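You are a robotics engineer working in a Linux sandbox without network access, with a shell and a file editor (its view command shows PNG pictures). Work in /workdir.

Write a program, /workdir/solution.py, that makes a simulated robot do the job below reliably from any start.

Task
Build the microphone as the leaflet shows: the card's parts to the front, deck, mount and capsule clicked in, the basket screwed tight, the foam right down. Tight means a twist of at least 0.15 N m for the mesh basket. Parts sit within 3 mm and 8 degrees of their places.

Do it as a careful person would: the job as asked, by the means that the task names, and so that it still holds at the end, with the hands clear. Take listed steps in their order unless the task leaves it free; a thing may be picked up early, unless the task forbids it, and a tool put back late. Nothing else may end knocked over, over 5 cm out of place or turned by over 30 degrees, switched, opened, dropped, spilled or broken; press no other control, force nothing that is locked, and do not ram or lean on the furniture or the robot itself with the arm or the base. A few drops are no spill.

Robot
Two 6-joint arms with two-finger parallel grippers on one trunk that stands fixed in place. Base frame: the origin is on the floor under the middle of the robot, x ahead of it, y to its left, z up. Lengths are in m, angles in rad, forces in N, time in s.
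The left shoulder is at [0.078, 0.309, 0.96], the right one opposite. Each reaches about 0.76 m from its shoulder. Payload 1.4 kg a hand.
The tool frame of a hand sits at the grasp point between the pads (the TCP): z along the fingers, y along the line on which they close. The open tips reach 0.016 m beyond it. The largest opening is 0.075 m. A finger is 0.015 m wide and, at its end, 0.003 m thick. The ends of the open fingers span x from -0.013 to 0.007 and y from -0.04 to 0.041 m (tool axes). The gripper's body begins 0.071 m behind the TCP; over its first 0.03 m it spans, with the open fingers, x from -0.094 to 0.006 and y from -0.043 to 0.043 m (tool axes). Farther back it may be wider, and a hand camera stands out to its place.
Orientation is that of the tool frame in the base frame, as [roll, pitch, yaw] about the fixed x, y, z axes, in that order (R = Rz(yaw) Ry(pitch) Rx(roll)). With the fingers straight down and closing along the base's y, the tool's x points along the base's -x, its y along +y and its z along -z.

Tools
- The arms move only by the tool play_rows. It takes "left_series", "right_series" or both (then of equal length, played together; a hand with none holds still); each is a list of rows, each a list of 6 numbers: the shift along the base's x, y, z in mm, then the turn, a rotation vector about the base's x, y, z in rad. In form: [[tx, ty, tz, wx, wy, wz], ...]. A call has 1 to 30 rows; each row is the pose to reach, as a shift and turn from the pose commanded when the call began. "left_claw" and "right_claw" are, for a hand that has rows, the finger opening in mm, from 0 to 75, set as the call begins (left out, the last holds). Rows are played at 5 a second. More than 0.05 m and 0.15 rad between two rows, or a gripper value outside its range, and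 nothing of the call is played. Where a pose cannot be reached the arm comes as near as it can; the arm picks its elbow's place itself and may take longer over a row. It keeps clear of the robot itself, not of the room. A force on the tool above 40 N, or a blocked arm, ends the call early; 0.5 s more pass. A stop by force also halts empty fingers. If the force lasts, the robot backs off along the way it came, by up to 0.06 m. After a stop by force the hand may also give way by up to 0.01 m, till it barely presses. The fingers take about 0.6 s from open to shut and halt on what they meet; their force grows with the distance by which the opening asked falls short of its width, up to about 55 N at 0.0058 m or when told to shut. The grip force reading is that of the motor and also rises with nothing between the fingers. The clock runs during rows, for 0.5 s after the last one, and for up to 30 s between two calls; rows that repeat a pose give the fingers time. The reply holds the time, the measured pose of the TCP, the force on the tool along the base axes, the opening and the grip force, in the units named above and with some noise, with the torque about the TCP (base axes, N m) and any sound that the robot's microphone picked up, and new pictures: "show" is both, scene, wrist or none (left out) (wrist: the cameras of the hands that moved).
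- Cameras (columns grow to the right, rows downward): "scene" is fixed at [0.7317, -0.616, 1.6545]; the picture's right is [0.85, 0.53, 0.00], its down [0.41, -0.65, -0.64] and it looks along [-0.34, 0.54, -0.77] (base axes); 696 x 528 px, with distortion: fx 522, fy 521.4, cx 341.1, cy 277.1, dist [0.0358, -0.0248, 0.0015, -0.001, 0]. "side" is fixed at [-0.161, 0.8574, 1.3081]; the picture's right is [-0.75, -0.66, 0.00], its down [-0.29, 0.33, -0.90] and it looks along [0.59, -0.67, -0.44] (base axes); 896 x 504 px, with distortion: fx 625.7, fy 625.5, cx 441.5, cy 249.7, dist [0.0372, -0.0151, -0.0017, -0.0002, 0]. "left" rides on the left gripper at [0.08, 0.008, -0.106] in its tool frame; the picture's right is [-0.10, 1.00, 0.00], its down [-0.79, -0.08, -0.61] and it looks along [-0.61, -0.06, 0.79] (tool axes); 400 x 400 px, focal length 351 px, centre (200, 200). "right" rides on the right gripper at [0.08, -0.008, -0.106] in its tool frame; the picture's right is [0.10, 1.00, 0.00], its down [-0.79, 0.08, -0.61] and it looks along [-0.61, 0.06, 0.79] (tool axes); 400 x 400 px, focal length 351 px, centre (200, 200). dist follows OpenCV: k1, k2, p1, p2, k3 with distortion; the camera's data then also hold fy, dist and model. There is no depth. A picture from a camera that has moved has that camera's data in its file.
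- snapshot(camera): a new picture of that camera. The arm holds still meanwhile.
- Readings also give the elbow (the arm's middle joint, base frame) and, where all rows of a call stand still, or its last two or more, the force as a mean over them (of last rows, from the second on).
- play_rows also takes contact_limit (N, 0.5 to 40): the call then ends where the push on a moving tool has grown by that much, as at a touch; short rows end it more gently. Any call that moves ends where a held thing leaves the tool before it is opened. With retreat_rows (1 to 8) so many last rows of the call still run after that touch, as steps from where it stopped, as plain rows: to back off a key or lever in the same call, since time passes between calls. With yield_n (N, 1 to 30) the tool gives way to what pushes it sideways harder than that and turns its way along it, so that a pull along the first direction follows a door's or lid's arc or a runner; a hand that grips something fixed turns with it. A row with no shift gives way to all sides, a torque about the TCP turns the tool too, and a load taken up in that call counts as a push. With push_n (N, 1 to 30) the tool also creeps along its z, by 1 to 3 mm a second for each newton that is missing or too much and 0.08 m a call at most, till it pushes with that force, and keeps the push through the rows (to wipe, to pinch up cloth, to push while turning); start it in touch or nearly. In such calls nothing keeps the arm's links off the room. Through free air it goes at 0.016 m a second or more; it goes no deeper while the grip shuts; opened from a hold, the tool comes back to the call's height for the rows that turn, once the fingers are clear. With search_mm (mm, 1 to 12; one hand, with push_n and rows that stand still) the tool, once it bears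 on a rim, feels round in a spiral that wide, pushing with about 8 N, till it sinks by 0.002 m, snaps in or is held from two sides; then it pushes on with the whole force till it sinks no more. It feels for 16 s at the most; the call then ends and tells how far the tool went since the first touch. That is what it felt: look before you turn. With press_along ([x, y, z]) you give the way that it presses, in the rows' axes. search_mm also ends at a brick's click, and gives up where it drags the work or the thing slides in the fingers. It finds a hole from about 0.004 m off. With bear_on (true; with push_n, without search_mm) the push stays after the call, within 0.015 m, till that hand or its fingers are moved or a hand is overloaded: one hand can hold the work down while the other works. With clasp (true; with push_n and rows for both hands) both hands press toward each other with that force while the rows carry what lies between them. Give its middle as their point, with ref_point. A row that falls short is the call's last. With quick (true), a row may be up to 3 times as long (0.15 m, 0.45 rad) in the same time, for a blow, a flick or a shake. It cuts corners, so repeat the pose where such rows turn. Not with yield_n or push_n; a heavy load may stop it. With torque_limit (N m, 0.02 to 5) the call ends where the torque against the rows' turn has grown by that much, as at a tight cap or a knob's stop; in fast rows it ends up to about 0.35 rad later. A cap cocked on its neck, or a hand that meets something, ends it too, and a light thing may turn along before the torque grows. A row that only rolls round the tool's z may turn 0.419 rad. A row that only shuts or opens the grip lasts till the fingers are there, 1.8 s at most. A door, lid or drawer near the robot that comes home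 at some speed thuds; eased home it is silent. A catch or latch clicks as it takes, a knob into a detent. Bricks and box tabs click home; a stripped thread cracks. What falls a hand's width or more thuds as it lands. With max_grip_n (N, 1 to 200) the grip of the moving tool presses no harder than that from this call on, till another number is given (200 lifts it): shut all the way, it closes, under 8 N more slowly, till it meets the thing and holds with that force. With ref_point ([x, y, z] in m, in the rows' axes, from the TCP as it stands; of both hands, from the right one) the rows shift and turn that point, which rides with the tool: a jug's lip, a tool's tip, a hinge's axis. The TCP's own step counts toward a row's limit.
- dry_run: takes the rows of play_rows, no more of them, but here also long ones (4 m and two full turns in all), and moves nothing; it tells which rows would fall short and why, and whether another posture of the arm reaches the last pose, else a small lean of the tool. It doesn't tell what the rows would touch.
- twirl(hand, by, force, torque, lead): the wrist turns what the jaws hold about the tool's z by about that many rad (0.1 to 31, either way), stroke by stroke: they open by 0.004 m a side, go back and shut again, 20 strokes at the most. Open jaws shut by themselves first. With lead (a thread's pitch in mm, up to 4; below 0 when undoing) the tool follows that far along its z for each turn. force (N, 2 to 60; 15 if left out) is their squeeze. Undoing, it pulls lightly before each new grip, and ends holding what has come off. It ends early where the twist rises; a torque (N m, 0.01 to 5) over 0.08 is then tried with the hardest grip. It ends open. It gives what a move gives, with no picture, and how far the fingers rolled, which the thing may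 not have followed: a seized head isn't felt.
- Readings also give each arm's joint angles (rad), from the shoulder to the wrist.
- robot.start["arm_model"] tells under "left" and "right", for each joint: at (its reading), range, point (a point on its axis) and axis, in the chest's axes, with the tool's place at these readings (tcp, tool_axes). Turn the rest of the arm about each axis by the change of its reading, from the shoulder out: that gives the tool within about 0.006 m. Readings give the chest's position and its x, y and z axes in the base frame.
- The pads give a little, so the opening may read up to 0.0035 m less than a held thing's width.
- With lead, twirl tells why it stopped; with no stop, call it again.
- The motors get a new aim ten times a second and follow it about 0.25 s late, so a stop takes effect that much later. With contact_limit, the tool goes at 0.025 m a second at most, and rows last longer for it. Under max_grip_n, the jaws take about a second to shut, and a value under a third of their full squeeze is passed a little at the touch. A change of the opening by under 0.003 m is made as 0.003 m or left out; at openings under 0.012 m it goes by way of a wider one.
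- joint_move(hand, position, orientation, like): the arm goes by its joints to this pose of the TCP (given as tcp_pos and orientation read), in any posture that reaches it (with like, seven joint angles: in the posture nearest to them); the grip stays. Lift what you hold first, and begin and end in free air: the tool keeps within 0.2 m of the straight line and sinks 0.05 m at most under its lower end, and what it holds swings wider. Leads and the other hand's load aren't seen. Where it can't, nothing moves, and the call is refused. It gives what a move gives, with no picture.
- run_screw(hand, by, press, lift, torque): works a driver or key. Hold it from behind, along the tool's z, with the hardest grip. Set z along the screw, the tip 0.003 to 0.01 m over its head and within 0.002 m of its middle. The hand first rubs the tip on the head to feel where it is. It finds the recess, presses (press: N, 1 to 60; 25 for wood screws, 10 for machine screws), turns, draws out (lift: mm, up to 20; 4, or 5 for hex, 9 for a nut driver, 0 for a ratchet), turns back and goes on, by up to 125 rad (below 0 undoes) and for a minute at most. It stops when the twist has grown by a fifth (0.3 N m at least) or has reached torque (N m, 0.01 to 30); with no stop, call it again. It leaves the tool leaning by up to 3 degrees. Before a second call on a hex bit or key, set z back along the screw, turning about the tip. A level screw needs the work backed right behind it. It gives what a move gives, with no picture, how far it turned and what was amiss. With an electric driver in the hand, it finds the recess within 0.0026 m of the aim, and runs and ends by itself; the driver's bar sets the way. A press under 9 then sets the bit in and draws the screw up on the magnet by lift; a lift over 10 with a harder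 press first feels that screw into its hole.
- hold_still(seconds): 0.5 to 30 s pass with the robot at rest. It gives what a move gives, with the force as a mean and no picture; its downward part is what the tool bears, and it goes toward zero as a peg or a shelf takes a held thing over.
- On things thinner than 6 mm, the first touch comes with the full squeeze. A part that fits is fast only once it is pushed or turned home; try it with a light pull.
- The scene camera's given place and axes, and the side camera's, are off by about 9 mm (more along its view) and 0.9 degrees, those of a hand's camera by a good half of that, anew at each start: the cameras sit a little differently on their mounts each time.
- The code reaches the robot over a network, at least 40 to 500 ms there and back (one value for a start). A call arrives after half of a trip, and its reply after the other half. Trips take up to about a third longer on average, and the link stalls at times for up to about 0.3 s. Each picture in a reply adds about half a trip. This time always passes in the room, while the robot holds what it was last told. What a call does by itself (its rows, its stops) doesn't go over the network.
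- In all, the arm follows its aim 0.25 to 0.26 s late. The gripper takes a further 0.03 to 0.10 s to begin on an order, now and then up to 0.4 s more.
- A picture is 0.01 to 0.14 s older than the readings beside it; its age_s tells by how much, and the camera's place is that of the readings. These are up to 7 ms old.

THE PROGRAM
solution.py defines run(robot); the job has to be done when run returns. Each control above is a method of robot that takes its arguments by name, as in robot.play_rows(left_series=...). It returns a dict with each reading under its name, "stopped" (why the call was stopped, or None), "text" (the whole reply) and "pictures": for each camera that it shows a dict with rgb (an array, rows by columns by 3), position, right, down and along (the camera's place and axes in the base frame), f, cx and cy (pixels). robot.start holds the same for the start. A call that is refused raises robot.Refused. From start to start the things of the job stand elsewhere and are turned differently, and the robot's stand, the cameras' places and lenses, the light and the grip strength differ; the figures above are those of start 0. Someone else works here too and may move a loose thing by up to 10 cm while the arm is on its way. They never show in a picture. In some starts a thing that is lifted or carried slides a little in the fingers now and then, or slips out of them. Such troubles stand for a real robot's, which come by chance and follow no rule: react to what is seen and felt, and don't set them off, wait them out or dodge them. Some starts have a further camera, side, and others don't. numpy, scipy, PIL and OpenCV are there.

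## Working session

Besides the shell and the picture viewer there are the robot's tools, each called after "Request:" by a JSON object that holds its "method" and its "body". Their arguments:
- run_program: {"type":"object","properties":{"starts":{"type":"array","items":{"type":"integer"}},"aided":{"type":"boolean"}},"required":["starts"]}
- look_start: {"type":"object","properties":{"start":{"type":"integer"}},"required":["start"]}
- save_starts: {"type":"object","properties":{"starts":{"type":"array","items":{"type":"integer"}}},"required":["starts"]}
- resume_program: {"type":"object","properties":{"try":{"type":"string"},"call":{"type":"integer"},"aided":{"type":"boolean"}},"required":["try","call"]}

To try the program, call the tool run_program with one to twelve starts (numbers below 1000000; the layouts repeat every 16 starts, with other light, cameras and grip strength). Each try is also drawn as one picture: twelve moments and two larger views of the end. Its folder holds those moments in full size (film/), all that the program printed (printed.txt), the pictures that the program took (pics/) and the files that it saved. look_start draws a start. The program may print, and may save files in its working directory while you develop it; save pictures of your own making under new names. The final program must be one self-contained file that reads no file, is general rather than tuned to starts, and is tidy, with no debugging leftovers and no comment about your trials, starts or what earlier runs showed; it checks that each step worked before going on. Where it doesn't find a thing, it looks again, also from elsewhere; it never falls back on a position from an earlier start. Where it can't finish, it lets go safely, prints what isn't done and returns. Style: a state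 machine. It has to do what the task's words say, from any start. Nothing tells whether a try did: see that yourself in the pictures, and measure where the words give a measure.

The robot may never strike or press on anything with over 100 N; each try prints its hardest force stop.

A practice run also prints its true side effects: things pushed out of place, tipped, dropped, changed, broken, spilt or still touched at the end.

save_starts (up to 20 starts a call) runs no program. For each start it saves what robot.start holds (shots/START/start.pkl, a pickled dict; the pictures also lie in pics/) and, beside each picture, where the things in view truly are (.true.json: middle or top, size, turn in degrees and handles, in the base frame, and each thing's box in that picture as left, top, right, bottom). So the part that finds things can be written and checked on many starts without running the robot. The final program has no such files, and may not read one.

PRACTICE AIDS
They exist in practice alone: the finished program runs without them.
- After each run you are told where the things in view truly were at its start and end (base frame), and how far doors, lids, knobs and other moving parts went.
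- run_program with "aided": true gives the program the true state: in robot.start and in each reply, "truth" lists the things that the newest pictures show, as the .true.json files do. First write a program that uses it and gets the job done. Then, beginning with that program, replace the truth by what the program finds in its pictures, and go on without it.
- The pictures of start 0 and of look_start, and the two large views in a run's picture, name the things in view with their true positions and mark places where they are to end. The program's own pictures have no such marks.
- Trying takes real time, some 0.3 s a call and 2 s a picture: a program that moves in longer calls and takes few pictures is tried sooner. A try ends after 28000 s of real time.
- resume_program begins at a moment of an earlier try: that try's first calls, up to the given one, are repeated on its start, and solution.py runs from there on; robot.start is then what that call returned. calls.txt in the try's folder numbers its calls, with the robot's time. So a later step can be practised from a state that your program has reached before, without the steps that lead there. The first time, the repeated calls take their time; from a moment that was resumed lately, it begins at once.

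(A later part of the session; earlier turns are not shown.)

```bash
cd /workdir; cat src/m8_bench.py src/m9_choose.py
```

```text
# ----------------------------------------------------------------------------- the bench

UNSEEN_ROOM = [TABLE_TOP, box_between((0.29, -1, 0), (1.2, 1, 0.9)),
               box_between((0.38, 0.15, 0), (1.2, 1, 1.03)), box_between((0.38, -1, 0), (1.2, -0.4, 1.03))]
BOARD_HULL = [brick(100, 280, (-50, 0)), brick(7, 21, (0, 30)).moved(frame(RACK_PLACE)),
              brick(9, 12, (0, 11.6)).moved(frame(HOLDER_PLACE))]
LEAFLET_HULL = [brick((-8, 4), 213, (-3, 310)).moved(frame((-0.0965, 0, 0), about(Y, 0.52))), brick((-40, 88), 128, (0, 210))]
IN_HAND = np.array([0.003, 0.0005, 0.003, 0.03, 0.08, 0.03])
IN_PLACE = np.array([0.0003, 0.0003, 0.0004, 0.004, 0.004, 0.01])
SEATING = np.array([0.0007, 0.0007, 0.004, 0.03, 0.03, 0.03])
FOOT_SLIDE = np.array([0.002, 0.002, 0.0002, 0.002, 0.002, 0.03])
FROM_WIDE, FROM_AFAR, FROM_NEAR = (40, 25, 14, 7, 4, 2.5), (14, 7, 4, 2.5), (7, 4, 2.5)
GOOD_CALIBRATION = 0.42


class Match(NamedTuple):
    """How well the pictures bear out a thing's edges and its colours, from 0 to 1, and how many edge points show."""
    edges: float
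    points: int
    colours: float

    @property
    def quality(self):
        return self.edges ** 0.5 * self.colours ** 0.25

    def merit(self):
        return self.edges ** 2 * np.sqrt(self.colours * self.points)


def commonest_colour(rgb):
    """The mean of those pixels whose hue is the commonest."""
    hue = np.log((rgb[:, ::2] + 4.0) / (rgb[:, 1:2] + 4.0))
    alike = np.ones(len(rgb), bool)
    for reach in (0.2, 0.12, 0.08, 0.06, 0.06):
        off = norm(hue - np.median(hue[alike], 0))
        alike = off <= max(reach, off.min())
    return rgb[alike].mean(0)


def colour_agreement(views, things):
    """For each thing, how well the pixels that should show it suit its materials."""
    pixels = COARSE_PIXELS[1::2, 1::2].reshape(-1, 2)
    sums, counts = np.zeros((2, len(things)))
    for view in views:
        _, thing, material, _ = cast(view.rays(pixels), scene_in(view, things))
        hit = thing >= 0
        sums += np.bincount(thing[hit], view.likeness(material[hit], pixels[hit, None], True)[:, 0], len(things))
        counts += np.bincount(thing[hit], minlength=len(things))
    return sums / np.maximum(counts, 1)


class Bench:
    """What is known about the things on the bench, kept up to date from the hands' cameras."""

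    def __init__(self, rig):
        self.rig = rig
        self.tint = {hand: MAT_COLOUR for hand in HANDS}
        self.board = self.leaflet = None
        self.furniture = UNSEEN_ROOM
        self.parts = kit()
        self.foot = self.parts[0]
        self.built = [self.foot]
        self.lost = []
        self.failures = []

    def holder(self, part):
        return next((arm for arm in self.rig.arms.values() if arm.held is part), None)

    def standing(self, without=()):
        """The parts whose places are known and that no hand holds."""
        return [p for p in self.parts if p.pose is not None and p not in without and not self.holder(p)]

    def beneath(self, part):
        """The built parts other than this one."""
        return [other for other in self.built if other is not part]

    def open_clips(self, part):
        """How many of the clips from the foot up to this part have not caught."""
        return sum(bool(other.click) for other in self.parts[:self.parts.index(part) + 1]) - self.rig.clips()

    def microphone(self):
        """All that is built, as one part in the foot's frame."""
        whole = copy.copy(self.foot)
        whole.shape = Shape(*(Solid(MATERIALS[solid.material], transform(inverse(whole.pose) @ part.pose, solid.corners))
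                              for part in self.built for solid in part.shape.solids))
        return whole

    def place(self, part, pose):
        """Note a part's pose; the foot takes along what is built on it."""
        for other in self.built[1:] if part is self.foot else ():
            other.pose = rigid(pose @ inverse(part.pose) @ other.pose)
        part.pose = pose

    def lose(self, part):
        if part not in self.lost:
            self.lost.append(part)

    def blocks(self, without=()):
        """All that is in the way, with room for the lost parts wherever they may have got to."""
        blocks = [block.moved(part.pose) for part in self.standing(without) for block in part.hull]
        for part in (part for part in self.lost if part not in without):
            top = max(p.pose[2, 3] + 2 * p.shape.radius for p in self.built) if part is self.foot else MAT + 0.08
            blocks.append(box_between((*(part.pose[:2, 3] - 0.13), TABLE), (*(part.pose[:2, 3] + 0.13), top)))
        return self.furniture + blocks

    def bystanders(self, part):
        """The blocks of all that a hand has no business to come close to while it moves a part."""
        loose_parts = self.standing([part, *self.built])
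        return self.furniture[2:] + [block.moved(other.pose) for other in loose_parts for block in other.hull]

    def failures_near(self, arm, tools):
        """How many attempts of this arm have gone wrong with its tool in much the same poses."""
        return sum((hand == arm.hand) & (norm((tools - tool)[..., :2, 3]) < 0.015)
                   & ((tools[..., :3, :3] * tool[:3, :3]).sum((-1, -2)) > 1 + 2 * np.cos(0.27)) for hand, tool in self.failures)

    @staticmethod
    def load(arm):
        return arm.held.balls(arm.grip) if arm.held else None

    def body(self, arm, q=None):
        """Balls that cover an arm with what it holds."""
        balls = [finger_balls(arm.opening)[::4], finger_balls(WIDE_OPEN)[::3], hand_balls(arm)]
        balls += [self.load(arm)] * bool(arm.held)
        return placed_balls(arm, arm.joints() if q is None else q, np.vstack(balls))

    def space(self, arm, without=()):
        return Space(arm, self.blocks(without), self.body(self.rig.other(arm)), load=self.load(arm))

    def fixtures(self):
        things = [fixed(self.board, BOARD), fixed(self.board @ frame(RACK_PLACE), RACK),
                  fixed(self.board @ frame(HOLDER_PLACE), HOLDER)]
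        return things if self.leaflet is None else [*things, fixed(self.leaflet, LEAFLET)]

    def finder(self, views, wanted, others=()):
        """A finder for the wanted parts among all that is known."""
        known = self.standing(wanted)
        shelves = [BOARD_HULL[0].moved(self.board)] + [p.hull[0].moved(p.pose) for p in known if p is self.foot]
        return Finder(views, [*self.fixtures(), *others, *(fixed(part.pose, part.shape) for part in known)], shelves)

    def views(self, *arms):
        """New views from these arms, and the stances of both."""
        pictures = self.rig.photograph(*arms)
        stances = {arm: Stance(arm) for arm in self.rig.arms.values()}
        return [View(stances[arm], pictures[arm.hand], self.tint[arm.hand]) for arm in arms], stances

    def find_tints(self, sights):
        """Take the colour that the mat has in each camera, half in the shade, as that camera's tint."""
        pixels = np.transpose(grid(np.arange(4, 400, 8), np.arange(4, LOWEST_ROW, 8)))
        for hand in HANDS:
            own = [(view, things) for view, things, _ in sights if view.stance.arm.hand == hand]
            mat = np.vstack([view.rgb[pixels[:, 1], pixels[:, 0]][cast(view.rays(pixels), scene_in(view, things))[2] == 1]
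                             for view, things in own])
            self.tint[hand] = commonest_colour(mat) * HALF_SHADE if len(mat) > 100 else MAT_COLOUR
            for view, _ in own:
                view.balance(self.tint[hand])

    def calibrate(self, views):
        """Find the mat, and from it and the fingers the arms' errors. Returns the fit and how well it matched."""
        board = loose(find_board(views), BOARD, [0.04, 0.04, 0, 0, 0, 0.08])
        unknowns = [u for view in views for u in view.stance.unknowns] + board.unknowns
        sights = [(view, [board, *view.fingers], []) for view in views]
        Fit([(view, [board], []) for view in views], unknowns, (120, 70))
        for _ in range(4):
            self.find_tints(sights)
            Fit(sights, unknowns, (50, 40, 25, 25))
            self.find_tints(sights)
            fit = Fit(sights, unknowns, (14, 14, 9, 6, 4, 3, 2.5))
            matches = {arm: np.median([[fit.agreement(thing, view)[0] for thing in things]
                                       for view, things, _ in sights if view.stance.arm is arm], 0).min()
                       for arm in self.rig.arms.values()}
            if min(matches.values()) > GOOD_CALIBRATION:
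                break
            min(matches, key=matches.get).errors.value[12:15] = RANDOM.normal(size=3) * ARM_ERROR_SPREAD[12:15]
        self.board = rigid(board.pose())
        return fit, min(matches.values())

    def steady(self, views):
        """Correct the places of these views by the mat."""
        board, *fixtures = self.fixtures()
        Fit([(view, [board, *view.fingers], fixtures) for view in views],
            [u for view in views for u in view.stance.unknowns], FROM_NEAR)
        return views

    def placings(self, stances, spreads):
        """Every part as a thing to fit: in a hand, on the foot, or at rest; spreads gives their freedom."""
        foot_shift = Unknown(spreads.get(self.foot, FOOT_SLIDE))
        things = {}
        for part in self.parts:
            arm = self.holder(part)
            if arm:
                things[part] = stances[arm].carrying(lambda x, grip=arm.grip: small_motion(x) @ grip,
                                                     [Unknown(spreads.get(part, IN_HAND))], part.shape)
            elif part.pose is not None:
                spread = np.zeros(6) if part is self.foot else spreads.get(part, IN_PLACE)
                own = loose(part.pose, part.shape, spread, pivot=part.shape.centre)
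                things[part] = own if part not in self.built else Placed(
                    lambda x, y, place=own.place, foot=self.foot.pose: nudged(foot, x) @ inverse(foot) @ place(y),
                    [foot_shift, *own.unknowns], part.shape)
        return things

    def _match(self, views, stances, parts, spreads, stages):
        """Fit these parts to the views. Returns their matches, the fit, and all parts as fitted things."""
        things = self.placings(stances, spreads)
        board, *fixtures = self.fixtures()
        matched, looking = [things[part] for part in parts], [view.stance for view in views]
        hiding = fixtures + [thing for part, thing in things.items() if part not in parts]
        hiding += [finger for stance in stances.values() if stance not in looking for finger in stance.fingers()]
        traced = [*matched, board, *(finger for view in views for finger in view.fingers)]
        fit = Fit([(view, traced, hiding) for view in views], [u for thing in looking + matched for u in thing.unknowns], stages)
        colours = colour_agreement(views, traced + hiding)
        return {part: Match(*fit.agreement(thing), colour) for part, thing, colour in zip(parts, matched, colours)}, fit, things

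    def _suppose(self, part, pose, stances):
        arm = self.holder(part)
        if arm:
            arm.grip = rigid(inverse(stances[arm].pose()) @ pose)
        else:
            part.pose = rigid(pose)

    def examine(self, arms, parts, spreads=None, stages=FROM_AFAR, trials=(), rivals=()):
        """Look from these arms and correct the poses of these parts. Returns how well each one matched.

        The first part is also tried in the rival poses, and in those of the many trials that suit the colours best.
        """
        views, stances = self.views(*arms)
        outcomes = [self._match(views, stances, parts, spreads or {}, stages)]
        fingers = [finger for stance in stances.values() for finger in stance.fingers()]
        likeliest = self.finder(views, parts[:1], fingers).likeliest(parts[0], trials) if len(trials) else ()
        for pose in (*rivals, *likeliest):
            self._suppose(parts[0], pose, stances)
            outcomes.append(self._match(views, stances, parts, spreads or {}, stages))
        merits = [matches[parts[0]].merit() for matches, _, _ in outcomes]
        matches, fit, things = outcomes[np.argmax([1.1 * merits[0], *merits[1:]])]
        fit.apply()
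        for arm in arms:
            arm.trim = small_motion(stances[arm].unknowns[1].value)
        for part, thing in things.items():
            self._suppose(part, thing.pose(), stances)
        part, pose = parts[0], things[parts[0]].pose()
        flips = self.finder(views, [part], fingers).reversals(part, pose) if part.twins and len(views) > 1 else []
        if part.ends and matches[part].quality > 0.7 and part.ends.evidence(views, [*self.fixtures(), *things.values()], pose) < -CLEAR_ENDS:
            flips.append(part.ends.flip)
        if flips:
            self._suppose(part, pose @ flips[0], stances)
            raise Trouble(f"the {part.name} is the other way round")
        return matches


# ----------------------------------------------------------------------------- choosing holds

LOOKING_OPENING, SPARE_OPENING, RELEASE_OPENING = 0.018, 0.007, 0.008
STANDOFF, LIFT, HOVER = 0.05, 0.04, 0.012
STROKE_STEP, STROKE_OPENING, TAMPING_OPENING = 0.1, 0.014, 0.008


def backed_off(tools, distance):
    """Tool poses drawn away from a part, half upward and half backward."""
    return shifted(tools, unit(Z - tools[..., :3, 2]) * distance)


def lean(tools):
    """How far the fingers point away from straight down."""
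    return np.arccos(np.clip(-tools[..., 2, 2], -1, 1))


def facing_for(card):
    """The foot's yaw at which the card goes in with the side toward the robot that a hand can now get at."""
    return np.copysign(np.pi / 2, card.pose[:3, 1] @ (Z - X / 2))


class Transfer(NamedTuple):
    """An arm, a hold on a part, and where the part goes with it: to a goal on the mat, or else home.

    The hold is given for the part after one of its turns. With through it can press the part right in;
    with sliding it does not lift the part.
    """
    cost: float
    arm: Arm
    hold: np.ndarray
    width: float
    goal: np.ndarray = None
    turn: np.ndarray = np.eye(4)
    through: bool = False
    sliding: bool = False


def cheapest(moves):
    return min((move for move in moves if np.isfinite(move.cost)), key=lambda move: move.cost, default=None)


class Chooser:
    """Finds the arm and the hold for a part's next move; a part in a hand keeps both.

    With daring it uses up so many of the safety margins round the things and at the ends of the joints' ranges.
    With sliding it finds short moves over the mat, for a part that is too heavy to carry so far out.
    """

    def __init__(self, bench, part, daring=0, sliding=False):
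        self.bench, self.part, self.blocks, self.sliding = bench, part, bench.blocks([part]), sliding
        self.bystanders = bench.bystanders(part)
        self.holder = bench.holder(part)
        self.arms, self.holds = list(bench.rig.arms.values()), part.holds
        self.least_gap = (-0.003 if self.holder else 0.0008) - 0.0025 * daring
        self.least_room = (0.02 if self.holder else 0.08) / (1 + daring)
        if self.holder:
            self.arms = [self.holder]
            self.holds = Holds(inverse(self.holder.grip)[None], np.array([self.holder.opening]), np.zeros(1))

    def _rate(self, arm, stages, wanted):
        """What it costs to pass through the stages, each a table of tool poses by hold with the fingers' play."""
        solved = [arm.solve(tools) for tools, _ in stages]
        room = np.min([room for _, room in solved], 0)
        failures = self.bench.failures_near(arm, stages[0][0])
        usable = wanted & (room > self.least_room) & (failures < 3)
        gap, berth = np.full((2, *room.shape), 0.02)
        for (q, _), (_, play) in zip(solved, stages):
            for width in np.unique(self.holds.widths):
                rows = usable & (self.holds.widths == width)
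                if rows.any():
                    space = Space(arm, self.blocks, opening=min(width + play, WIDE_OPEN))
                    gap[rows] = np.minimum(gap[rows], space.clearance(q[rows]))
                    rows &= gap > self.least_gap
                    berth[rows] = np.minimum(berth[rows], space.gap(q[rows], self.bystanders))
            usable &= gap > self.least_gap
        cramp = 0.002 / (np.maximum(gap, 0) + 0.002) - 2000 * np.minimum(gap, 0) + 0.01 / np.maximum(berth, 0.001)
        return np.where(usable, 0.12 / np.maximum(room, 0.02) + cramp + 4 * failures, np.inf)

    def _give(self, arm, tools, force):
        """How far the arm gives under a force along the part's axis, as a share of what the robot puts up with."""
        if not force:
            return np.zeros(tools.shape[:-2])
        return force * compliance(arm.solve(tools)[0], inverse(self.holds.poses)[:, :3, 3]) / MOST_GIVE

    def resting(self, arm, poses, wanted=True):
        """Costs of taking the part up from these poses, or of putting it down there, by pose and hold."""
        tools = poses[:, None] @ self.holds.poses
        stages = [(tools, SPARE_OPENING), (backed_off(tools, 0.012), SPARE_OPENING),
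                  (backed_off(tools, 0.028), SPARE_OPENING), (backed_off(tools, STANDOFF), LOOKING_OPENING),
                  (shifted(tools, Z * LIFT * (not self.sliding)), 0)]
        give = self._give(arm, tools, (0.8 if self.sliding else HOISTING) * self.part.weight)
        return self._rate(arm, stages, wanted & (give < 1)) + self.holds.penalties + 0.5 * (1 + tools[..., 2, 2]) + 2 * give ** 2

    def taking(self, arm):
        return np.zeros(1) if self.holder else self.resting(arm, self.part.pose[None])[0]

    def homing(self, arm, turns, wanted=True):
        """Costs of bringing the part to its home, by turn and hold, and which of them can press it right in."""
        part = self.part
        tools = (part.home() @ turns)[:, None] @ self.holds.poses
        upright = wanted & ((turns[:, None] @ self.holds.poses)[..., 2, 3] > part.shape.centre[2] - 0.014)
        give, costs = self._give(arm, tools, part.click), []
        for rise, allowed in ((0, upright & (lean(tools) < (0.55 if part.click else 0.75))), (part.engaged, upright)):
            low = shifted(tools, Z * rise)
            stages = [(low, 0), (low, RELEASE_OPENING), (backed_off(low, 0.04), RELEASE_OPENING),
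                      (shifted(tools, Z * (part.mouths[0] + HOVER)), 0)]
            costs.append(self._rate(arm, stages, allowed) + 1.5 * np.minimum(lean(tools), 0.8) ** 2)
        through = np.isfinite(costs[0])
        return np.where(through, costs[0] + 1.5 * give ** 2, costs[1] + 5), through

    def straight_home(self, turns=None):
        turns, moves = self.part.turns if turns is None else turns, []
        for arm in self.arms:
            taking = self.taking(arm)
            costs, through = self.homing(arm, turns, np.isfinite(taking))
            turn, hold = np.unravel_index((costs + taking).argmin(), costs.shape)
            moves.append(Transfer(costs[turn, hold] + taking[hold], arm, turns[turn] @ self.holds.poses[hold],
                                  self.holds.widths[hold], None, turns[turn], through[turn, hold]))
        return cheapest(moves)

    def to_one_of(self, poses, costs):
        """The cheapest way to put the part down in one of these poses, which have costs of their own."""
        moves = []
        for arm in self.arms if len(poses) else ():
            taking = self.taking(arm)
            total = self.resting(arm, poses, np.isfinite(taking) & np.isfinite(costs)[:, None]) + taking + costs[:, None]
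            goal, hold = np.unravel_index(total.argmin(), total.shape)
            moves.append(Transfer(total[goal, hold], arm, self.holds.poses[hold], self.holds.widths[hold], poses[goal],
                                  sliding=self.sliding))
        return cheapest(moves)

    def room_at(self, poses):
        """How far the part would stay from the things round it, in each of these poses on the mat."""
        raised = np.maximum(transform(poses, self.part.skin), [-1, -1, MAT + 0.004])
        return np.min([block.distance(raised).min(-1) for block in self.blocks if block.top() > MAT + 0.003], 0)

    def spots(self):
        """The part's ways of lying, each at a few places on the mat that are well apart and have room for it."""
        x, y = grid(np.linspace(-0.06, 0.06, 5), np.linspace(-0.24, 0.24, 25))
        places = frame(transform(self.bench.board, np.c_[x, y, 0 * x]))
        chosen = []
        for attitude in attitudes(self.part, self.part.rests):
            options = places @ attitude
            corners = transform(inverse(self.bench.board) @ options, self.part.skin)
            merit = np.minimum(self.room_at(options), 0.04) - 0.1 * norm(places[:, :2, 3] - (0.35, 0))
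            merit[(self.room_at(options) < 0.012) | (np.abs(corners[..., :2]) > MAT_HALF).any((1, 2))] = -np.inf
            for _ in range(8):
                if np.isfinite(merit.max()):
                    chosen.append(options[merit.argmax()])
                    merit[norm(options[:, :3, 3] - chosen[-1][:3, 3]) < 0.05] = -np.inf
        return np.reshape(chosen, (-1, 4, 4))

    def by_way_of_the_mat(self):
        """A move to a pose on the mat from which the part can go straight home, or else to a roomier one."""
        part, poses = self.part, self.spots()
        if not part.round:
            poses = (poses[:, None] @ part.turns).reshape(-1, 4, 4)
        onward = 30 + 10 * norm(poses[:, :2, 3] - (0.35, 0))
        for arm in self.arms if len(poses) else ():
            homing = self.homing(arm, part.turns)[0].min(0)
            onward = np.minimum(onward, (self.resting(arm, poses, np.isfinite(homing)) + homing).min(1))
        return self.to_one_of(poses, onward + 2.0 * (poses[:, 2, 2] > 0.9) * (part.shape is MOUNT))

    def putting_down(self):
        """A move of the held part to a near place on the mat."""
        poses = (self.spots()[:, None] @ self.part.turns).reshape(-1, 4, 4)
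        return self.to_one_of(poses, 5 * norm(poses[:, :3, 3] - self.holder.pose()[:3, 3]))

    def next_move(self):
        return self.straight_home() or self.by_way_of_the_mat()

    def tamping(self):
        """The arm and the tool pose that have the fingertips' front edges on the middle of the part's top."""
        part, options = self.part, []
        azimuth, tilt = grid(ALL_ROUND if part.round else ACROSS_WIDTH, np.radians(np.arange(15, 61, 5)))
        top = part.shape.corners[:, 2].max()
        tools = part.pose @ hold_poses(azimuth, tilt, TIP_HALF * np.cos(tilt), top + TIP_HALF * np.sin(tilt))
        for arm in self.arms:
            q, room = arm.solve(shifted(tools, Z * np.array([0.03, 0, -part.rise()])[:, None, None]))
            gaps = Space(arm, self.blocks, opening=TAMPING_OPENING).clearance(q.reshape(-1, 6)).reshape(room.shape)
            costs = np.where((room.min(0) > 0.05) & (gaps.min(0) > 0.001), tilt + 0.05 / room.min(0), np.inf)
            options.append((costs.min(), arm, tools[costs.argmin()]))
        cost, arm, tool = min(options, key=lambda option: option[0])
        if np.isinf(cost):
            raise Trouble(f"no hand can push the {part.name}")
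        return arm, tool

    def screwing_stroke(self):
        """The arm and the tool poses, relative to the part's place, for the longest clockwise stroke round it."""
        place, best = self.part.pose[:3, 3], (-np.inf, None, None)
        for arm, tilt in itertools.product(self.arms, np.radians(np.arange(15, 46, 5))):
            azimuths = heading(place - SHOULDER[arm.hand]) + np.arange(12, -13, -1) * STROKE_STEP
            tilts = np.full(len(azimuths), tilt)
            holds = hold_poses(azimuths, tilts, 0.013 * np.tan(tilts - 0.2), 0.027)
            q, room = arm.solve(shifted(holds, place))
            gaps = Space(arm, self.blocks, opening=self.holds.widths[0] + STROKE_OPENING).clearance(q)
            calm = np.abs(np.gradient(q[:, 1:4], axis=0)).max(1) < 0.65 * STROKE_STEP
            runs = itertools.groupby(range(len(q)), (calm & (room > 0.18) & (gaps > 0.01)).__getitem__)
            run = max((list(run) for usable, run in runs if usable), key=len, default=[])
            if len(run) > 3:
                best = max(best, (len(run) * STROKE_STEP - 1.3 * abs(tilt - 0.45), arm, holds[run]), key=lambda option: option[0])
        return best[1:]

    def _awkwardness(self, poses):
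        """How badly the foot would stand in these poses, for the arms' reach and for room."""
        far = norm(poses[..., None, :2, 3] - np.array([SHOULDER[hand][:2] for hand in HANDS]))
        return 25 * far.max(-1) + 10 * far.min(-1) + 25 * np.maximum(0.03 - self.room_at(poses), 0)

    def _rehearse(self, foot_pose):
        """How many parts would have no way home, with the foot in this pose."""
        parts, stuck = self.bench.parts, 0
        poses = [part.pose for part in parts]
        self.part.pose = foot_pose
        for part in parts[1:]:
            move = Chooser(self.bench, part).next_move()
            stuck += 1 if move is None else 0.3 * (move.cost > 30)
            part.pose = part.home()
        for part, pose in zip(parts, poses):
            part.pose = pose
        return stuck

    def building_site(self):
        """The pose of the foot at which the arms work best: near them, and turned to suit the way the card lies."""
        yaw = facing_for(self.bench.parts[1])
        x, y = grid(np.linspace(-0.035, 0.035, 6), np.linspace(-0.1, 0.1, 15))
        poses = self.bench.board @ frame(np.c_[x, y, 0 * x], about(Z, yaw))
        poses = poses[self.room_at(poses) > 0.009]
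        poses = np.vstack([poses, frame(self.part.pose[None, :3, 3], self.bench.board[:3, :3] @ about(Z, yaw))])
        tried = []
        for pose in distinct(poses[np.argsort(self._awkwardness(poses))], self.part.turns, ORIGIN, 0.025, 1, 5):
            tried.append((self._rehearse(pose), pose))
            if not tried[-1][0]:
                break
        return min(tried, key=lambda option: option[0])[1]

    def _poses_round(self, site):
        """Poses of the foot on the mat round a site, with room for it."""
        x, y, yaw = grid((-0.02, 0, 0.02), (-0.03, 0, 0.03), np.radians(np.arange(-120, 121, 15)))
        poses = nudged(site, np.c_[x, y, 0 * x, 0 * x, 0 * x, yaw])
        on_board = np.abs(transform(inverse(self.bench.board), poses[:, :3, 3])[:, 0]) < 0.045
        return poses[(self.room_at(poses) > 0.009) & on_board | (x == 0) & (y == 0)]

    def _poses_by_sliding(self):
        """Poses to which the foot can slide in one short move, with room for it on the way."""
        x, y, yaw = grid((-0.06, -0.03, 0), (-0.04, 0, 0.04), np.radians(np.arange(-45, 46, 15)))
        ways = nudged(self.part.pose, np.c_[x, y, 0 * x, 0 * x, 0 * x, yaw] * np.array([0.3, 0.65, 1])[:, None, None])
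        on_board = transform(inverse(self.bench.board), ways[-1, :, :3, 3])[:, 0] > -0.045
        return ways[-1, (self.room_at(ways).min(0) > 0.009) & on_board | (x == 0) & (y == 0)]

    def toward(self, site):
        """A move of the foot that brings it nearer to a pose; None if it is near enough or no move helps."""
        def remoteness(poses):
            return 40 * norm(poses[..., :2, 3] - site[:2, 3]) + 4 * np.abs(heading((inverse(site) @ poses)[..., :2, 0]))

        poses = self._poses_by_sliding() if self.sliding else self._poses_round(site)
        gains = remoteness(self.part.pose) - remoteness(poses)
        return self.to_one_of(poses, np.where(gains > (1.5 if self.sliding else 0.8), -gains, np.inf))
```

```bash
cd /workdir; cat src/m1_geom.py src/m2_arm.py
```

```text
"""Builds the microphone kit with two arms, guided by the cameras on their hands.

The arms are first calibrated against the kit's mat. Every part is found, and later followed in the hand and
on the microphone, by fitting its shape to the pictures. The state machine that runs the job is the class Job.
"""
import collections
import contextlib
import copy
import enum
import functools
import itertools
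import re
from typing import NamedTuple

import cv2
import numpy as np
from scipy.ndimage import gaussian_filter
from scipy.sparse.csgraph import dijkstra
from scipy.spatial import ConvexHull
from scipy.spatial.distance import cdist
from scipy.stats.qmc import Halton

# ----------------------------------------------------------------------------- rigid motions

X, Y, Z = np.eye(3)
ORIGIN = np.zeros(3)
RANDOM = np.random.default_rng(0)


def norm(v):
    return np.linalg.norm(v, axis=-1)


def unit(v):
    v = np.asarray(v, float)
    return v / np.maximum(norm(v), 1e-12)[..., None]


def rotation(vector):
    """Rotation matrices for rotation vectors."""
    v = np.asarray(vector, float)
    angle = np.maximum(norm(v), 1e-12)[..., None, None]
    cross = np.zeros(v.shape + (3,))
    cross[..., 2, 1], cross[..., 0, 2], cross[..., 1, 0] = v[..., 0], v[..., 1], v[..., 2]
    cross = (cross - np.swapaxes(cross, -1, -2)) / angle
    return np.eye(3) + np.sin(angle) * cross + (1 - np.cos(angle)) * (cross @ cross)


def rotation_vector(R):
    """Rotation vectors for rotation matrices that turn by less than half a turn."""
    v = np.stack([R[..., 2, 1] - R[..., 1, 2], R[..., 0, 2] - R[..., 2, 0], R[..., 1, 0] - R[..., 0, 1]], -1) / 2
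    cos = (R[..., 0, 0] + R[..., 1, 1] + R[..., 2, 2] - 1) / 2
    return unit(v) * np.arctan2(norm(v), cos)[..., None]


def about(axis, angle):
    return rotation(np.asarray(angle, float)[..., None] * axis)


def frame(position=ORIGIN, R=np.eye(3)):
    """Poses as 4 x 4 matrices."""
    position = np.asarray(position, float)
    T = np.zeros(np.broadcast_shapes(position.shape[:-1], R.shape[:-2]) + (4, 4))
    T[..., :3, :3], T[..., :3, 3], T[..., 3, 3] = R, position, 1
    return T


def turned(axis, angle):
    return frame(ORIGIN, about(axis, angle))


def small_motion(x):
    """The pose for a shift x[:3] and a rotation vector x[3:]."""
    return frame(x[..., :3], rotation(x[..., 3:6]))


def inverse(T):
    R = np.swapaxes(T[..., :3, :3], -1, -2)
    return frame(-(R @ T[..., :3, 3:])[..., 0], R)


def rigid(T):
    """T without the rounding errors that long chains of poses gather."""
    u, _, v = np.linalg.svd(T[:3, :3])
    return frame(T[:3, 3], u @ v)


def transform(T, points):
    return np.asarray(points, float) @ np.swapaxes(T[..., :3, :3], -1, -2) + (
        T[..., None, :3, 3] if np.ndim(points) > 1 else T[..., :3, 3])


def nudged(T, x):
    """T shifted by x[:3] and turned by x[3:] about its own origin, both in the outer axes."""
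    return frame(T[..., :3, 3] + x[..., :3], rotation(x[..., 3:]) @ T[..., :3, :3])


def difference(A, B):
    """The nudge that takes B to A."""
    turn = A[..., :3, :3] @ np.swapaxes(B[..., :3, :3], -1, -2)
    return np.concatenate([A[..., :3, 3] - B[..., :3, 3], rotation_vector(turn)], -1)


def shifted(T, shift):
    return frame(T[..., :3, 3] + shift, T[..., :3, :3])


def wrapped(angle, period=2 * np.pi):
    return (angle + period / 2) % period - period / 2


def heading(v):
    return np.arctan2(v[..., 1], v[..., 0])


def grid(*axes):
    """All combinations of the values on the axes, one flat array for each axis."""
    return [a.ravel() for a in np.meshgrid(*axes, indexing="ij")]


# ----------------------------------------------------------------------------- kinematics

HANDS = ("left", "right")
SHOULDER = {"left": np.array([0.06, 0.3, 0.96]), "right": np.array([0.06, -0.3, 0.96])}
JOINT_SIGN = {"left": np.array([-1., 1, 1, 1, -1, -1]), "right": np.ones(6)}
SHOULDER_REACH, UPPER_ARM, WRIST_LINK = 0.02, 0.264, 0.074
FOREARM = np.array([0.245, 0, 0.06])
WRIST_TO_TCP = np.array([0.044, 0, 0.1663])
FINGERS_DOWN = np.diag([-1., 1, -1])
JOINT_LOW = np.array([-2.3, -1.4, 0.42, -1.47, -1.35, -1.99])
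JOINT_HIGH = np.array([2.3, 1.95, 2.92, 1.47, 1.35, 1.99])


def chain(q):
    """Tool pose, joint places and joint axes in the shoulder's frame."""
    q = np.asarray(q, float)
    R1 = about(Z, q[..., 0])
    pitch = np.cumsum(q[..., 1:4], -1) - np.array([0, 0.5, 1]) * np.pi
    R2, R3, R4 = np.moveaxis(R1[..., None, :, :] @ about(Y, pitch), -3, 0)
    p2 = R1[..., 0] * SHOULDER_REACH
    p3 = p2 + R2[..., 2] * UPPER_ARM
    p4 = p3 + R3 @ FOREARM
    p5 = p4 - R4[..., 2] * WRIST_LINK
    R = R4 @ about(X, -q[..., 4]) @ about(Z, -q[..., 5]) @ FINGERS_DOWN
    places = np.stack([0 * p2, p2, p3, p4, p5, p5], -2)
    axes = np.stack([R1[..., 2], R1[..., 1], R1[..., 1], R1[..., 1], -R4[..., 0], R[..., 2]], -2)
    return frame(p5 + R @ WRIST_TO_TCP, R), places, axes


def jacobian(q, point=ORIGIN):
    """Shift of a point of the tool, and its turn, for each joint's turn."""
    tool, places, axes = chain(q)
    lever = (tool[..., :3, 3] + (tool[..., :3, :3] @ np.asarray(point)[..., None])[..., 0])[..., None, :] - places
    return np.swapaxes(np.concatenate([np.cross(axes, lever), axes], -1), -1, -2)


def solve_joints(T):
    """Joint angles for tool poses in the shoulder's frame; NaN where the arm is too short."""
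    wrist = T[..., :3, 3] - T[..., :3, :3] @ WRIST_TO_TCP
    q1 = heading(wrist)
    M = about(Z, -q1) @ T[..., :3, :3] @ FINGERS_DOWN
    q5 = np.arcsin(np.clip(M[..., 1, 2], -1, 1))
    q6 = np.arctan2(-M[..., 1, 0], M[..., 1, 1])
    pitch = np.arctan2(M[..., 0, 2], M[..., 2, 2])
    out = norm(wrist[..., :2]) - SHOULDER_REACH + WRIST_LINK * np.sin(pitch)
    up = wrist[..., 2] + WRIST_LINK * np.cos(pitch)
    forearm = norm(FOREARM)
    cos = (out ** 2 + up ** 2 - UPPER_ARM ** 2 - forearm ** 2) / (2 * UPPER_ARM * forearm)
    bend = np.where(np.abs(cos) < 1, np.arccos(np.clip(cos, -1, 1)), np.nan)
    q2 = np.arctan2(out, up) - np.arctan2(forearm * np.sin(bend), UPPER_ARM + forearm * np.cos(bend))
    q3 = bend + np.arctan2(FOREARM[2], FOREARM[0])
    return np.stack([q1, q2, q3, pitch + np.pi - q2 - q3, q5, q6], -1)


def tool_axes(azimuth, tilt, roll=0.0):
    """Fingers tilted from straight down toward the azimuth, then rolled about themselves."""
    return about(Z, azimuth) @ about(Y, -np.asarray(tilt)) @ FINGERS_DOWN @ about(Z, roll)


# ----------------------------------------------------------------------------- the arms

STIFFNESS = np.array([80., 80, 80, 10, 10, 10])
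FRICTION_LAG = np.array([[7., 22, 14, 20, 18, 17], [7, 32, 20, 23, 18, 17]]) * 1e-3
JOINT_JERK = np.array([1., 2, 2, 2.5, 2.5, 2.5]) * 1e-3
JOINT_SETS = np.array(list(itertools.product((0., 1.), repeat=6)))[1:]
HAND_MASS_CENTRE = np.array([-0.03, 0, -0.1])
WIDE_OPEN, MOST_ROWS, MOST_GIVE = 0.075, 30, 0.115
HOISTING = 1.28  # what the joints' friction makes of a weight that is being raised

# What the readings leave out: joint offsets, the shoulder's and the camera's seats, and sag.
ARM_ERROR_MEAN = np.r_[np.zeros(10), -0.008, np.zeros(7), 0.028, 0.0, 0.125, 0.15, 0.15]
ARM_ERROR_SPREAD = np.r_[0.02, 0.02, 0.02, 0.045, 0.035, 0.035, [0.006] * 3, 0.006, 0.01, 0.002,
                         0.005, 0.004, 0.008, [0.008] * 3, 0.02, 0.015, 0.05, 0.04, 0.03]


class Trouble(Exception):
    """A step did not work out."""


class Unknown:
    """A Gaussian belief about some numbers, with the best guess in value."""

    def __init__(self, spread, mean=0.0):
        self.root = np.diag(spread)
        self.mean = np.zeros(len(spread)) + mean
        self.value = self.mean.copy()


def compliance(q, point):
    """How far the TCP gives for each newton of an upright force at a point of the tool."""
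    return norm(jacobian(q)[..., :3, :] @ (jacobian(q, point)[..., 2, :] / STIFFNESS)[..., None] @ np.ones(1))


def pushing(forces, lever):
    """Wrenches at the TCP for downward forces that act at the end of a lever from it."""
    down = -Z * np.asarray(forces, float)[..., None]
    return np.concatenate(np.broadcast_arrays(down, np.cross(lever, down)), -1)


def bent_joints(motors, errors):
    """True joint angles for motor angles, given the arm's errors."""
    tool, places, axes = chain(motors)
    levers = transform(tool, HAND_MASS_CENTRE)[..., None, :] - places
    load = (axes * np.cross(levers, -Z)).sum(-1)
    return motors + errors[..., :6] + load * np.insert(errors[..., 18:], 0, 0, -1)


class Arm:
    """One arm: its readings, its last command and the calibration that links them to the room."""

    def __init__(self, hand, reply):
        self.hand = hand
        self.errors = Unknown(ARM_ERROR_SPREAD, ARM_ERROR_MEAN)
        self.trim = np.eye(4)
        self.lag = FRICTION_LAG
        self.read(reply)
        self.command, self.unsynchronised = self.motors, 0
        picture = reply["pictures"][hand]
        camera = frame(picture["position"], np.array([picture[k] for k in ("right", "down", "along")]).T)
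        self.mount = inverse(self.nominal_pose(self.motors)) @ camera
        self.held, self.grip, self.width, self.burden = None, np.eye(4), 0.0, 0.0

    def _read_motors(self, reply):
        q = np.array(reply[self.hand + "_joint angles"])[[0, 1, 3, 4, 5, 6]]
        q = (q - [0, 0, 0, 0, np.pi / 2, 0]) * JOINT_SIGN[self.hand]
        roll, pitch, yaw = reply[self.hand + "_orientation"]
        pose = frame(reply[self.hand + "_tcp_pos"], about(Z, yaw) @ about(Y, pitch) @ about(X, roll))
        weight = np.array([7., 7, 7, 1, 1, 1])
        A = np.vstack([jacobian(q) * weight[:, None], np.eye(6)])
        b = np.r_[difference(pose, self.nominal_pose(q)) * weight, np.zeros(6)]
        return q + np.linalg.lstsq(A, b, rcond=None)[0]

    def read(self, reply):
        self.motors = self._read_motors(reply)
        self.opening = reply[self.hand + "_grip_width"]
        self.force = np.array(reply[self.hand + "_contact_force"])
        self.torque = np.array(reply[self.hand + "_wrist_torque"])

    def nominal_pose(self, motors):
        return shifted(chain(motors)[0], SHOULDER[self.hand])

    def base(self, errors=None):
        errors = self.errors.value if errors is None else errors
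        return shifted(small_motion(errors[..., 6:12]), SHOULDER[self.hand])

    def camera_seat(self, errors=None):
        errors = self.errors.value if errors is None else errors
        return self.mount @ small_motion(errors[..., 12:18])

    def joints(self):
        return bent_joints(self.motors, self.errors.value)

    def pose(self, q=None):
        return self.base() @ chain(self.joints() if q is None else q)[0] @ self.trim

    def motors_for(self, q):
        motors = q - self.errors.value[:6]
        return motors - (bent_joints(motors, self.errors.value) - q)

    def solve(self, poses):
        """True joint angles for tool poses, and how far they stay within the joints' ranges."""
        q = solve_joints(inverse(self.base()) @ poses @ inverse(self.trim))
        motors = q - self.errors.value[:6]
        room = np.minimum(motors - JOINT_LOW, JOINT_HIGH - motors).min(-1)
        return np.nan_to_num(q), np.nan_to_num(room, nan=-1.0)

    def joints_for(self, poses):
        q, room = self.solve(poses)
        if np.min(room) < -0.03:
            raise Trouble("a pose is out of reach")
        return q


class Rig:
    """Both arms, driven in joint space through the robot's pose rows."""

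    def __init__(self, robot):
        self.robot = robot
        self.reply = robot.start
        self.arms = {hand: Arm(hand, robot.start) for hand in HANDS}
        self.sounds = collections.Counter()

    def other(self, arm):
        return next(a for a in self.arms.values() if a is not arm)

    def call(self, control, **arguments):
        self.reply = getattr(self.robot, control)(**arguments)
        for arm in self.arms.values():
            arm.read(self.reply)
        self.sounds.update(re.findall(r"\w+", str(self.reply.get("heard"))))
        return self.reply

    def clips(self):
        """How many clips are fast, going by the sounds of their catching and letting go."""
        return self.sounds["snap"] - self.sounds["pop"]

    def synchronise(self, arm):
        """Make the robot's idea of the commanded pose the same as this program's, from which it slowly drifts."""
        motors = np.clip(arm.motors, JOINT_LOW - 0.04, JOINT_HIGH + 0.04)
        T = arm.nominal_pose(motors)
        angles = [np.arctan2(T[2, 1], T[2, 2]), -np.arcsin(T[2, 0]), np.arctan2(T[1, 0], T[0, 0])]
        arm.unsynchronised = 0
        with contextlib.suppress(self.robot.Refused):
            self.call("joint_move", hand=arm.hand, position=T[:3, 3].tolist(), orientation=[float(a) for a in angles],
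                      like=list(self.reply[arm.hand + "_joint angles"]))
            arm.command = motors

    @staticmethod
    def rows_for(arm, commands):
        """Motor commands, with as many more between them as the robot's limit on a row asks for."""
        rows = [arm.command]
        for command in np.clip(commands, JOINT_LOW - 0.04, JOINT_HIGH + 0.04):
            step = difference(arm.nominal_pose(command), arm.nominal_pose(rows[-1]))
            parts = 1 + int(max(norm(step[:3]) / 0.042, norm(step[3:]) / 0.13))
            rows.extend(np.linspace(rows[-1], command, parts + 1)[1:])
        return np.array(rows[1:])

    def play(self, arm, commands, **options):
        """Play motor commands, one for each row. Returns why the robot stopped early, or None."""
        rows = self.rows_for(arm, commands)
        for batch in np.split(rows, range(MOST_ROWS, len(rows), MOST_ROWS)):
            series = difference(arm.nominal_pose(batch), arm.nominal_pose(arm.command)) * [1e3, 1e3, 1e3, 1, 1, 1]
            reply = self.call("play_rows", **{arm.hand + "_series": series.tolist()}, **options)
            arm.command = arm.motors if reply["stopped"] else batch[-1]
            arm.unsynchronised += 1
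            amiss = re.search("out of reach|leant on something", reply["text"])
            if reply["stopped"] or amiss:
                self.synchronise(arm)
                return reply["stopped"] or amiss[0]
        return None

    def follow(self, arm, path, push=None, free=True, **options):
        """Move along true joint angles, leading each joint by what its friction and its load hold back.

        push is a force and torque on the tool's surroundings, for each row, that is kept up at the end.
        After a free move, what the joints fell short by improves the estimate of their friction.
        With a burden every call ends at rest, since the robot takes a large lead at its end for a blocked arm.
        """
        if arm.unsynchronised > 10 and push is None and not arm.burden:
            self.synchronise(arm)
        path = np.asarray(path)
        steps = np.diff([arm.joints(), *path], axis=0)
        way = np.sign(steps) * (np.abs(steps).sum(0) > 0.0015)
        motors = arm.motors_for(path)
        wrench = np.r_[Z * arm.burden, ORIGIN] + (0 if push is None else push)
        strained = motors + np.einsum("...ij,...i->...j", jacobian(path), wrench) / STIFFNESS
        commands = strained + np.where(way > 0, arm.lag[0], arm.lag[1]) * way
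        commands = [*commands, commands[-1], commands[-1], *[strained[-1]] * (1 + bool(arm.burden))]
        if arm.burden and len(path) > 1 and len(self.rows_for(arm, commands)) > MOST_ROWS:
            for half in np.array_split(path, 2):
                self.follow(arm, half)
            return
        if stopped := self.play(arm, commands, **options):
            raise Trouble(f"a move ended early ({stopped})")
        if free and push is None and not arm.burden:
            short = np.clip((motors[-1] - arm.motors) * way[-1], -0.01, 0.02)
            arm.lag = np.clip(arm.lag + 0.7 * short * [way[-1] > 0, way[-1] < 0], -0.005, 0.055)

    def glide(self, arm, goal, step=0.01, **options):
        """Move the tool to a pose in a straight line."""
        start = arm.pose()
        change = difference(goal, start)
        rows = 2 + int((norm(change[:3]) + 0.1 * norm(change[3:])) / step)
        t = np.linspace(0, 1, rows + 1)[1:, None]
        self.follow(arm, arm.joints_for(nudged(start, change * (1.5 * t - 0.5 * t ** 3))), **options)

    def settle(self, arm, goal, point=ORIGIN, tolerance=0.0005, tries=8, upright=0.7):
        """Bring a point of the tool to its place by small steps of as few joints as will do. Returns how far off it stays."""
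        weight, before, setbacks = np.array([1, 1, upright, 0.03, 0.03, 0.03]), np.inf, 0
        for _ in range(tries):
            error = difference(goal @ frame(point), arm.pose() @ frame(point)) * weight
            J = jacobian(arm.joints(), point) * weight[:, None]
            used = J * JOINT_SETS[:, None]
            steps = np.linalg.solve(np.swapaxes(used, 1, 2) @ used + 1e-5 * np.eye(6), (error @ used)[..., None])[..., 0]
            left = np.hypot(norm(steps @ J.T - error), norm(JOINT_SETS * norm(J.T) * JOINT_JERK))
            setbacks += error[2] < 0.002 and norm(error) > max(0.006, 0.8 * before)
            if norm(error) < max(tolerance, left.min()) or setbacks > 1:
                break
            before = norm(error)
            self.follow(arm, [arm.joints() + steps[left.argmin()]])
        return norm(difference(goal @ frame(point), arm.pose() @ frame(point))[:3])

    def relax(self, arm):
        """Take the strain out of the joints."""
        arm.burden = 0.0
        self.play(arm, np.linspace(arm.command, arm.motors, 5)[1:])

    def grip(self, arm, opening, force=200, rows=1):
        options = {arm.hand + "_claw": float(np.clip(opening, 0, WIDE_OPEN) * 1e3), "max_grip_n": force}
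        return self.play(arm, [arm.command] * rows, **options)

    def photograph(self, *arms):
        """New pictures from these arms' cameras."""
        rows = {arm.hand + "_series": [[0.0] * 6] for arm in arms}
        return self.call("play_rows", show="wrist", **rows)["pictures"]
```

```bash
cd /workdir; cat dev/trace.py | head -120; grep -h -i "grip" runs/065_start124/trace.txt | head -20
```

```text
import pickle, time, traceback, sys
np.set_printoptions(precision=1, suppress=True, linewidth=190)
EX = []; LOG = []; BASE = [0]; TRUE = {}; JOB = [None]; DRAW = [True]
_out = open('trace.txt', 'w')
class Stop(Exception): pass
def tr(*a): print(BASE[0] + len(LOG), *a, file=_out, flush=True)
NAMES={'foot':'microphone foot','card':'circuit card','tube':'body tube','deck':'capsule deck','mount':'capsule mount','capsule':'microphone capsule','basket':'mesh basket','foam':'foam hood'}
def truth(r):
    t = r.get('truth') or []
    t = t['things'] if isinstance(t, dict) else t
    return {x['name']: x for x in t}
_call = Rig.call
def _logged(self, control, **arguments):
    r = _call(self, control, **arguments)
    LOG.append(dict(name=control, args=arguments, reply=r))
    if r['stopped']: tr('STOP', r['stopped'])
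    if 'out of reach' in r['text']: tr('OUT', r['text'][r['text'].find('out of reach'):][:160].split('\n')[0])
    if 'leant' in r['text']: tr('LEANT', re.findall('.*leant.*', r['text']))
    if r.get('heard'): tr('HEARD', r['heard'])
    for n, t in truth(r).items():
        if n in TRUE and norm(np.array(t['centre']) - TRUE[n]['centre']) > .002 and not (JOB[0] and JOB[0].to_do and NAMES[JOB[0].part.name] == n and (JOB[0].bench.holder(JOB[0].part) or JOB[0].part.is_guided())):
            tr('MOVED', n, (np.array(t['centre']) - TRUE[n]['centre']) * 1e3)
        TRUE[n] = t
    return r
Rig.call = _logged
def true_rel(rig, part):
    T = truth(rig.reply); n = NAMES[part.name]
    if n not in T or NAMES['foot'] not in TRUE: return ''
    a, b = T[n], TRUE[NAMES['foot']]
    return f"TRUE xy{(np.array(a['centre']) - b['centre'])[:2] * 1e3} z{a['foot_top_z'][0] * 1e3 - 769:.0f} yaw{wrapped(a['yaw'] - b['yaw'], 360):.0f} tilt{a['tilt']:.0f}"
_Fit = Fit.__init__; LAST = [None]
def _fit(self, sights, *a): self.sights = sights; _Fit(self, sights, *a)
_apply = Fit.apply
def _applied(self): _apply(self); LAST[0] = self, self.sights
Fit.apply = _applied
Fit.__init__ = _fit
def draw_last(name):
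    fit, sights = LAST[0]; ims = []
    for view, _, _ in sights:
        im = cv2.resize((255 * (view.rgb[..., ::-1] / 255.) ** .7).astype(np.uint8), None, fx=2, fy=2, interpolation=cv2.INTER_CUBIC)
        for t in fit.traces:
            if t.view is view:
                loc = transform(inverse(view.camera.pose()) @ t.thing.pose(), t.points); ok = t.support(loc, 1.).max(1) > .12
                for p, o in zip(view.project(loc), ok): cv2.circle(im, tuple(np.round(((p + .5) * 2 - .5) * 4).astype(int).tolist()), 3, (0, 255, 0) if o else (255, 0, 255), -1, cv2.LINE_AA, 2)
        ims.append(cv2.rotate(im[:640], cv2.ROTATE_180))
    cv2.imwrite(name, np.hstack(ims), [1, 90])
_examine = Bench.examine
def _drawn(self, arms, parts, spreads=None, stages=FROM_AFAR, trials=(), rivals=()):
    p = parts[0]; arm = self.holder(p); before = arm.grip if arm else p.pose
    r = _examine(self, arms, parts, spreads, stages, trials, rivals)
    if DRAW[0]: draw_last(f'ex{BASE[0] + len(LOG):04d}.jpg')
    SH = {id(q.shape): q.name for q in self.parts}; SH.update({id(FINGERS[1]): 'f+', id(FINGERS[-1]): 'f-', id(BOARD): 'BOARD', id(RACK): 'RACK', id(HOLDER): 'HOLDER', id(LEAFLET): 'LEAFLET'})
    EX.append(dict(call=BASE[0] + len(LOG), part=p.name, held=bool(arm), q={k.name: tuple(v) for k, v in r.items()}, true=truth(self.rig.reply), views=[dict(hand=v.stance.arm.hand, camera=v.camera.pose(), tint=self.tint[v.stance.arm.hand],
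        matched=[(SH[id(t.shape)], t.pose()) for t in m], hiding=[(SH[id(t.shape)], t.pose()) for t in h]) for v, m, h in LAST[0][1]]))
    d = difference(arm.grip if arm else p.pose, before) * [1e3, 1e3, 1e3, 57.3, 57.3, 57.3]; s = ''
    if p.base and p.base in self.built:
        pose = arm.pose() @ arm.grip if arm else p.pose; L = inverse(p.home()) @ p.likest(pose, p.home())
        if norm(L[:2, 3]) < .02: s = f'off{L[:3, 3] * 1e3}{rotation_vector(L[:3, :3]) * 57.3} ' + true_rel(self.rig, p)
    tr('  ex', 'T' * bool(len(trials)), p.name, ' '.join(f'{a * 100:.0f}/{c * 100:.0f}/{n}' for a, n, c in r.values()), f'd{d}', s)
    return r
Bench.examine = _drawn
def wrap(cls, name, show):
    f = getattr(cls, name)
    def g(self, *a, **k):
        r = f(self, *a, **k); s = show(self, r, *a, **k)
        if s: tr(s)
        return r
    setattr(cls, name, g)
def _found(self, r, part, *a):
    t = TRUE.get(NAMES[part.name]); c = transform(r.pose, part.shape.centre)
    return f'  find {part.name} agr{r.agreement:.2f} odds{r.odds / max(r.size, 1):.2f} n{r.size:.0f} at{c * 1e3} up{r.pose[:3, 2] * 10}' + (f" err{(c - t['centre']) * 1e3}" if t else '')
wrap(Finder, 'find', _found)
wrap(Finder, 'find_leaflet', lambda s, r, b: f'  leaflet {r.agreement:.2f} {r.pose[:3, 3] * 1e3}')
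wrap(Evidence, 'darkness', lambda s, r, m, p: f'  marks {r}' if len(r) == 2 else '')
wrap(Ends, 'evidence', lambda s, r, *a: f'  ends {r:.2f}' if r < 0.5 and r else '')
wrap(Bench, 'calibrate', lambda s, r, v: f'  calibrate {r[1]:.2f} {s.board[:3, 3] * 1e3}')
wrap(Fitter, 'press', lambda s, r, arm, f: f'    press {f:.0f} h{s.height(arm) * 1e3 if arm.held else 0:.1f}')
wrap(Fitter, 'sink', lambda s, r, arm, f: f'    sink {f * 1e3:.0f} h{s.height(arm) * 1e3:.1f}')
wrap(Fitter, 'lower', lambda s, r, arm, f: f'    lower {f * 1e3:.0f} h{s.height(arm) * 1e3:.1f}')
SEEN = [3]
def _stroked(s, r, arm, length):
    tw = s.shortfalls[SEEN[0]:]; SEEN[0] = len(s.shortfalls); T = truth(s.rig.reply); d = T.get('capsule deck')
    return f'    stroke {s.turned:.1f} {r} ' + ' '.join(f'{t * 1e3:.0f}' for t in tw) + (f" deck{wrapped(d['yaw'] - TRUE['microphone foot']['yaw'], 180):.0f}" if d else '')
wrap(Screwer, 'stroke', _stroked)
wrap(Hands, 'take', lambda s, r, part, m: f'  taken w{m.arm.opening * 1e3:.1f}/{m.width * 1e3:.1f} dev{difference(inverse(m.arm.grip), m.hold)[:3] * 1e3}')
wrap(Job, 'after', lambda s, r, st, t: f'TROUBLE {t}')
def _chosen(s, r):
    m = s.move
    if r is State.TAKE: return f'  move {m.arm.hand} cost{m.cost:.1f} w{m.width * 1e3:.0f} lean{np.degrees(lean(m.hold)):.0f} through={m.through}{' SLIDING' * m.sliding} goal={None if m.goal is None else (m.goal[:3, 3] * 1e3, m.goal[:3, 2] * 10)}'
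wrap(Job, 'choose', _chosen); wrap(Job, 'place_foot', _chosen)
def snapshot_of(job, state):
    b = job.bench; P = b.parts; ix = lambda L: [P.index(p) for p in L]
    plain = lambda o, skip: {k: v for k, v in o.__dict__.items() if k not in skip}
    return dict(calls=BASE[0] + len(LOG), state=state, tint=b.tint, board=b.board, leaflet=b.leaflet, furniture=[(x.pose, x.half, x.round) for x in b.furniture], poses=[p.pose for p in P],
                pen=[p.holds.penalties for p in P], built=ix(b.built), lost=ix(b.lost), to_do=ix(job.to_do), sounds=job.rig.sounds, job=plain(job, ('robot', 'rig', 'bench', 'hands', 'scout', 'fitter', 'screwer', 'to_do', 'move', 'arms') + STATES),
                move=job.move and tuple(job.move._replace(arm=job.move.arm.hand)), true=TRUE, failures=b.failures,
                arms={h: dict(plain(a, ('errors', 'held')), E=a.errors.__dict__, H=P.index(a.held) if a.held else None) for h, a in job.rig.arms.items()})
STATES = tuple(s.value for s in State)
def restore(job, s):
    b = job.bench; P = b.parts; A = job.rig.arms; BASE[0] = s['calls']; TRUE.update(s['true']); b.failures = s.get('failures', [])
    b.tint, b.board, b.leaflet = s['tint'], s['board'], s['leaflet']; b.furniture = [Block(*x) for x in s['furniture']]
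    b.built, b.lost, job.to_do = ([P[i] for i in s[k]] for k in ('built', 'lost', 'to_do')); job.rig.sounds = s['sounds']; job.__dict__.update(s['job'])
    for p, T, pen in zip(P, s['poses'], s['pen']):
        p.pose = T
        if len(pen) == len(p.holds.penalties): p.holds.penalties[:] = pen
    job.move = s['move'] and Transfer(*s['move'])._replace(arm=A[s['move'][1]])
    for h, a in A.items():
        d = dict(s['arms'][h]); a.errors.__dict__.update(d.pop('E')); k = d.pop('H'); a.held = None if k is None else P[k]; a.__dict__.update(d)
    return State(s['state'])
def _state(name):
    f = getattr(Job, name)
    def g(self):
        tr(name.upper(), self.part.name if self.to_do else '', f"t{self.rig.reply['clock']:.0f}")
        if DRAW[0] and name not in ('next_part', 'survey'): pickle.dump(snapshot_of(self, name), open(f'c{BASE[0] + len(LOG):04d}_{name}.state', 'wb'))
        return f(self)
    setattr(Job, name, g)
for _n in STATES: _state(_n)
_arm_init = Arm.__init__
```

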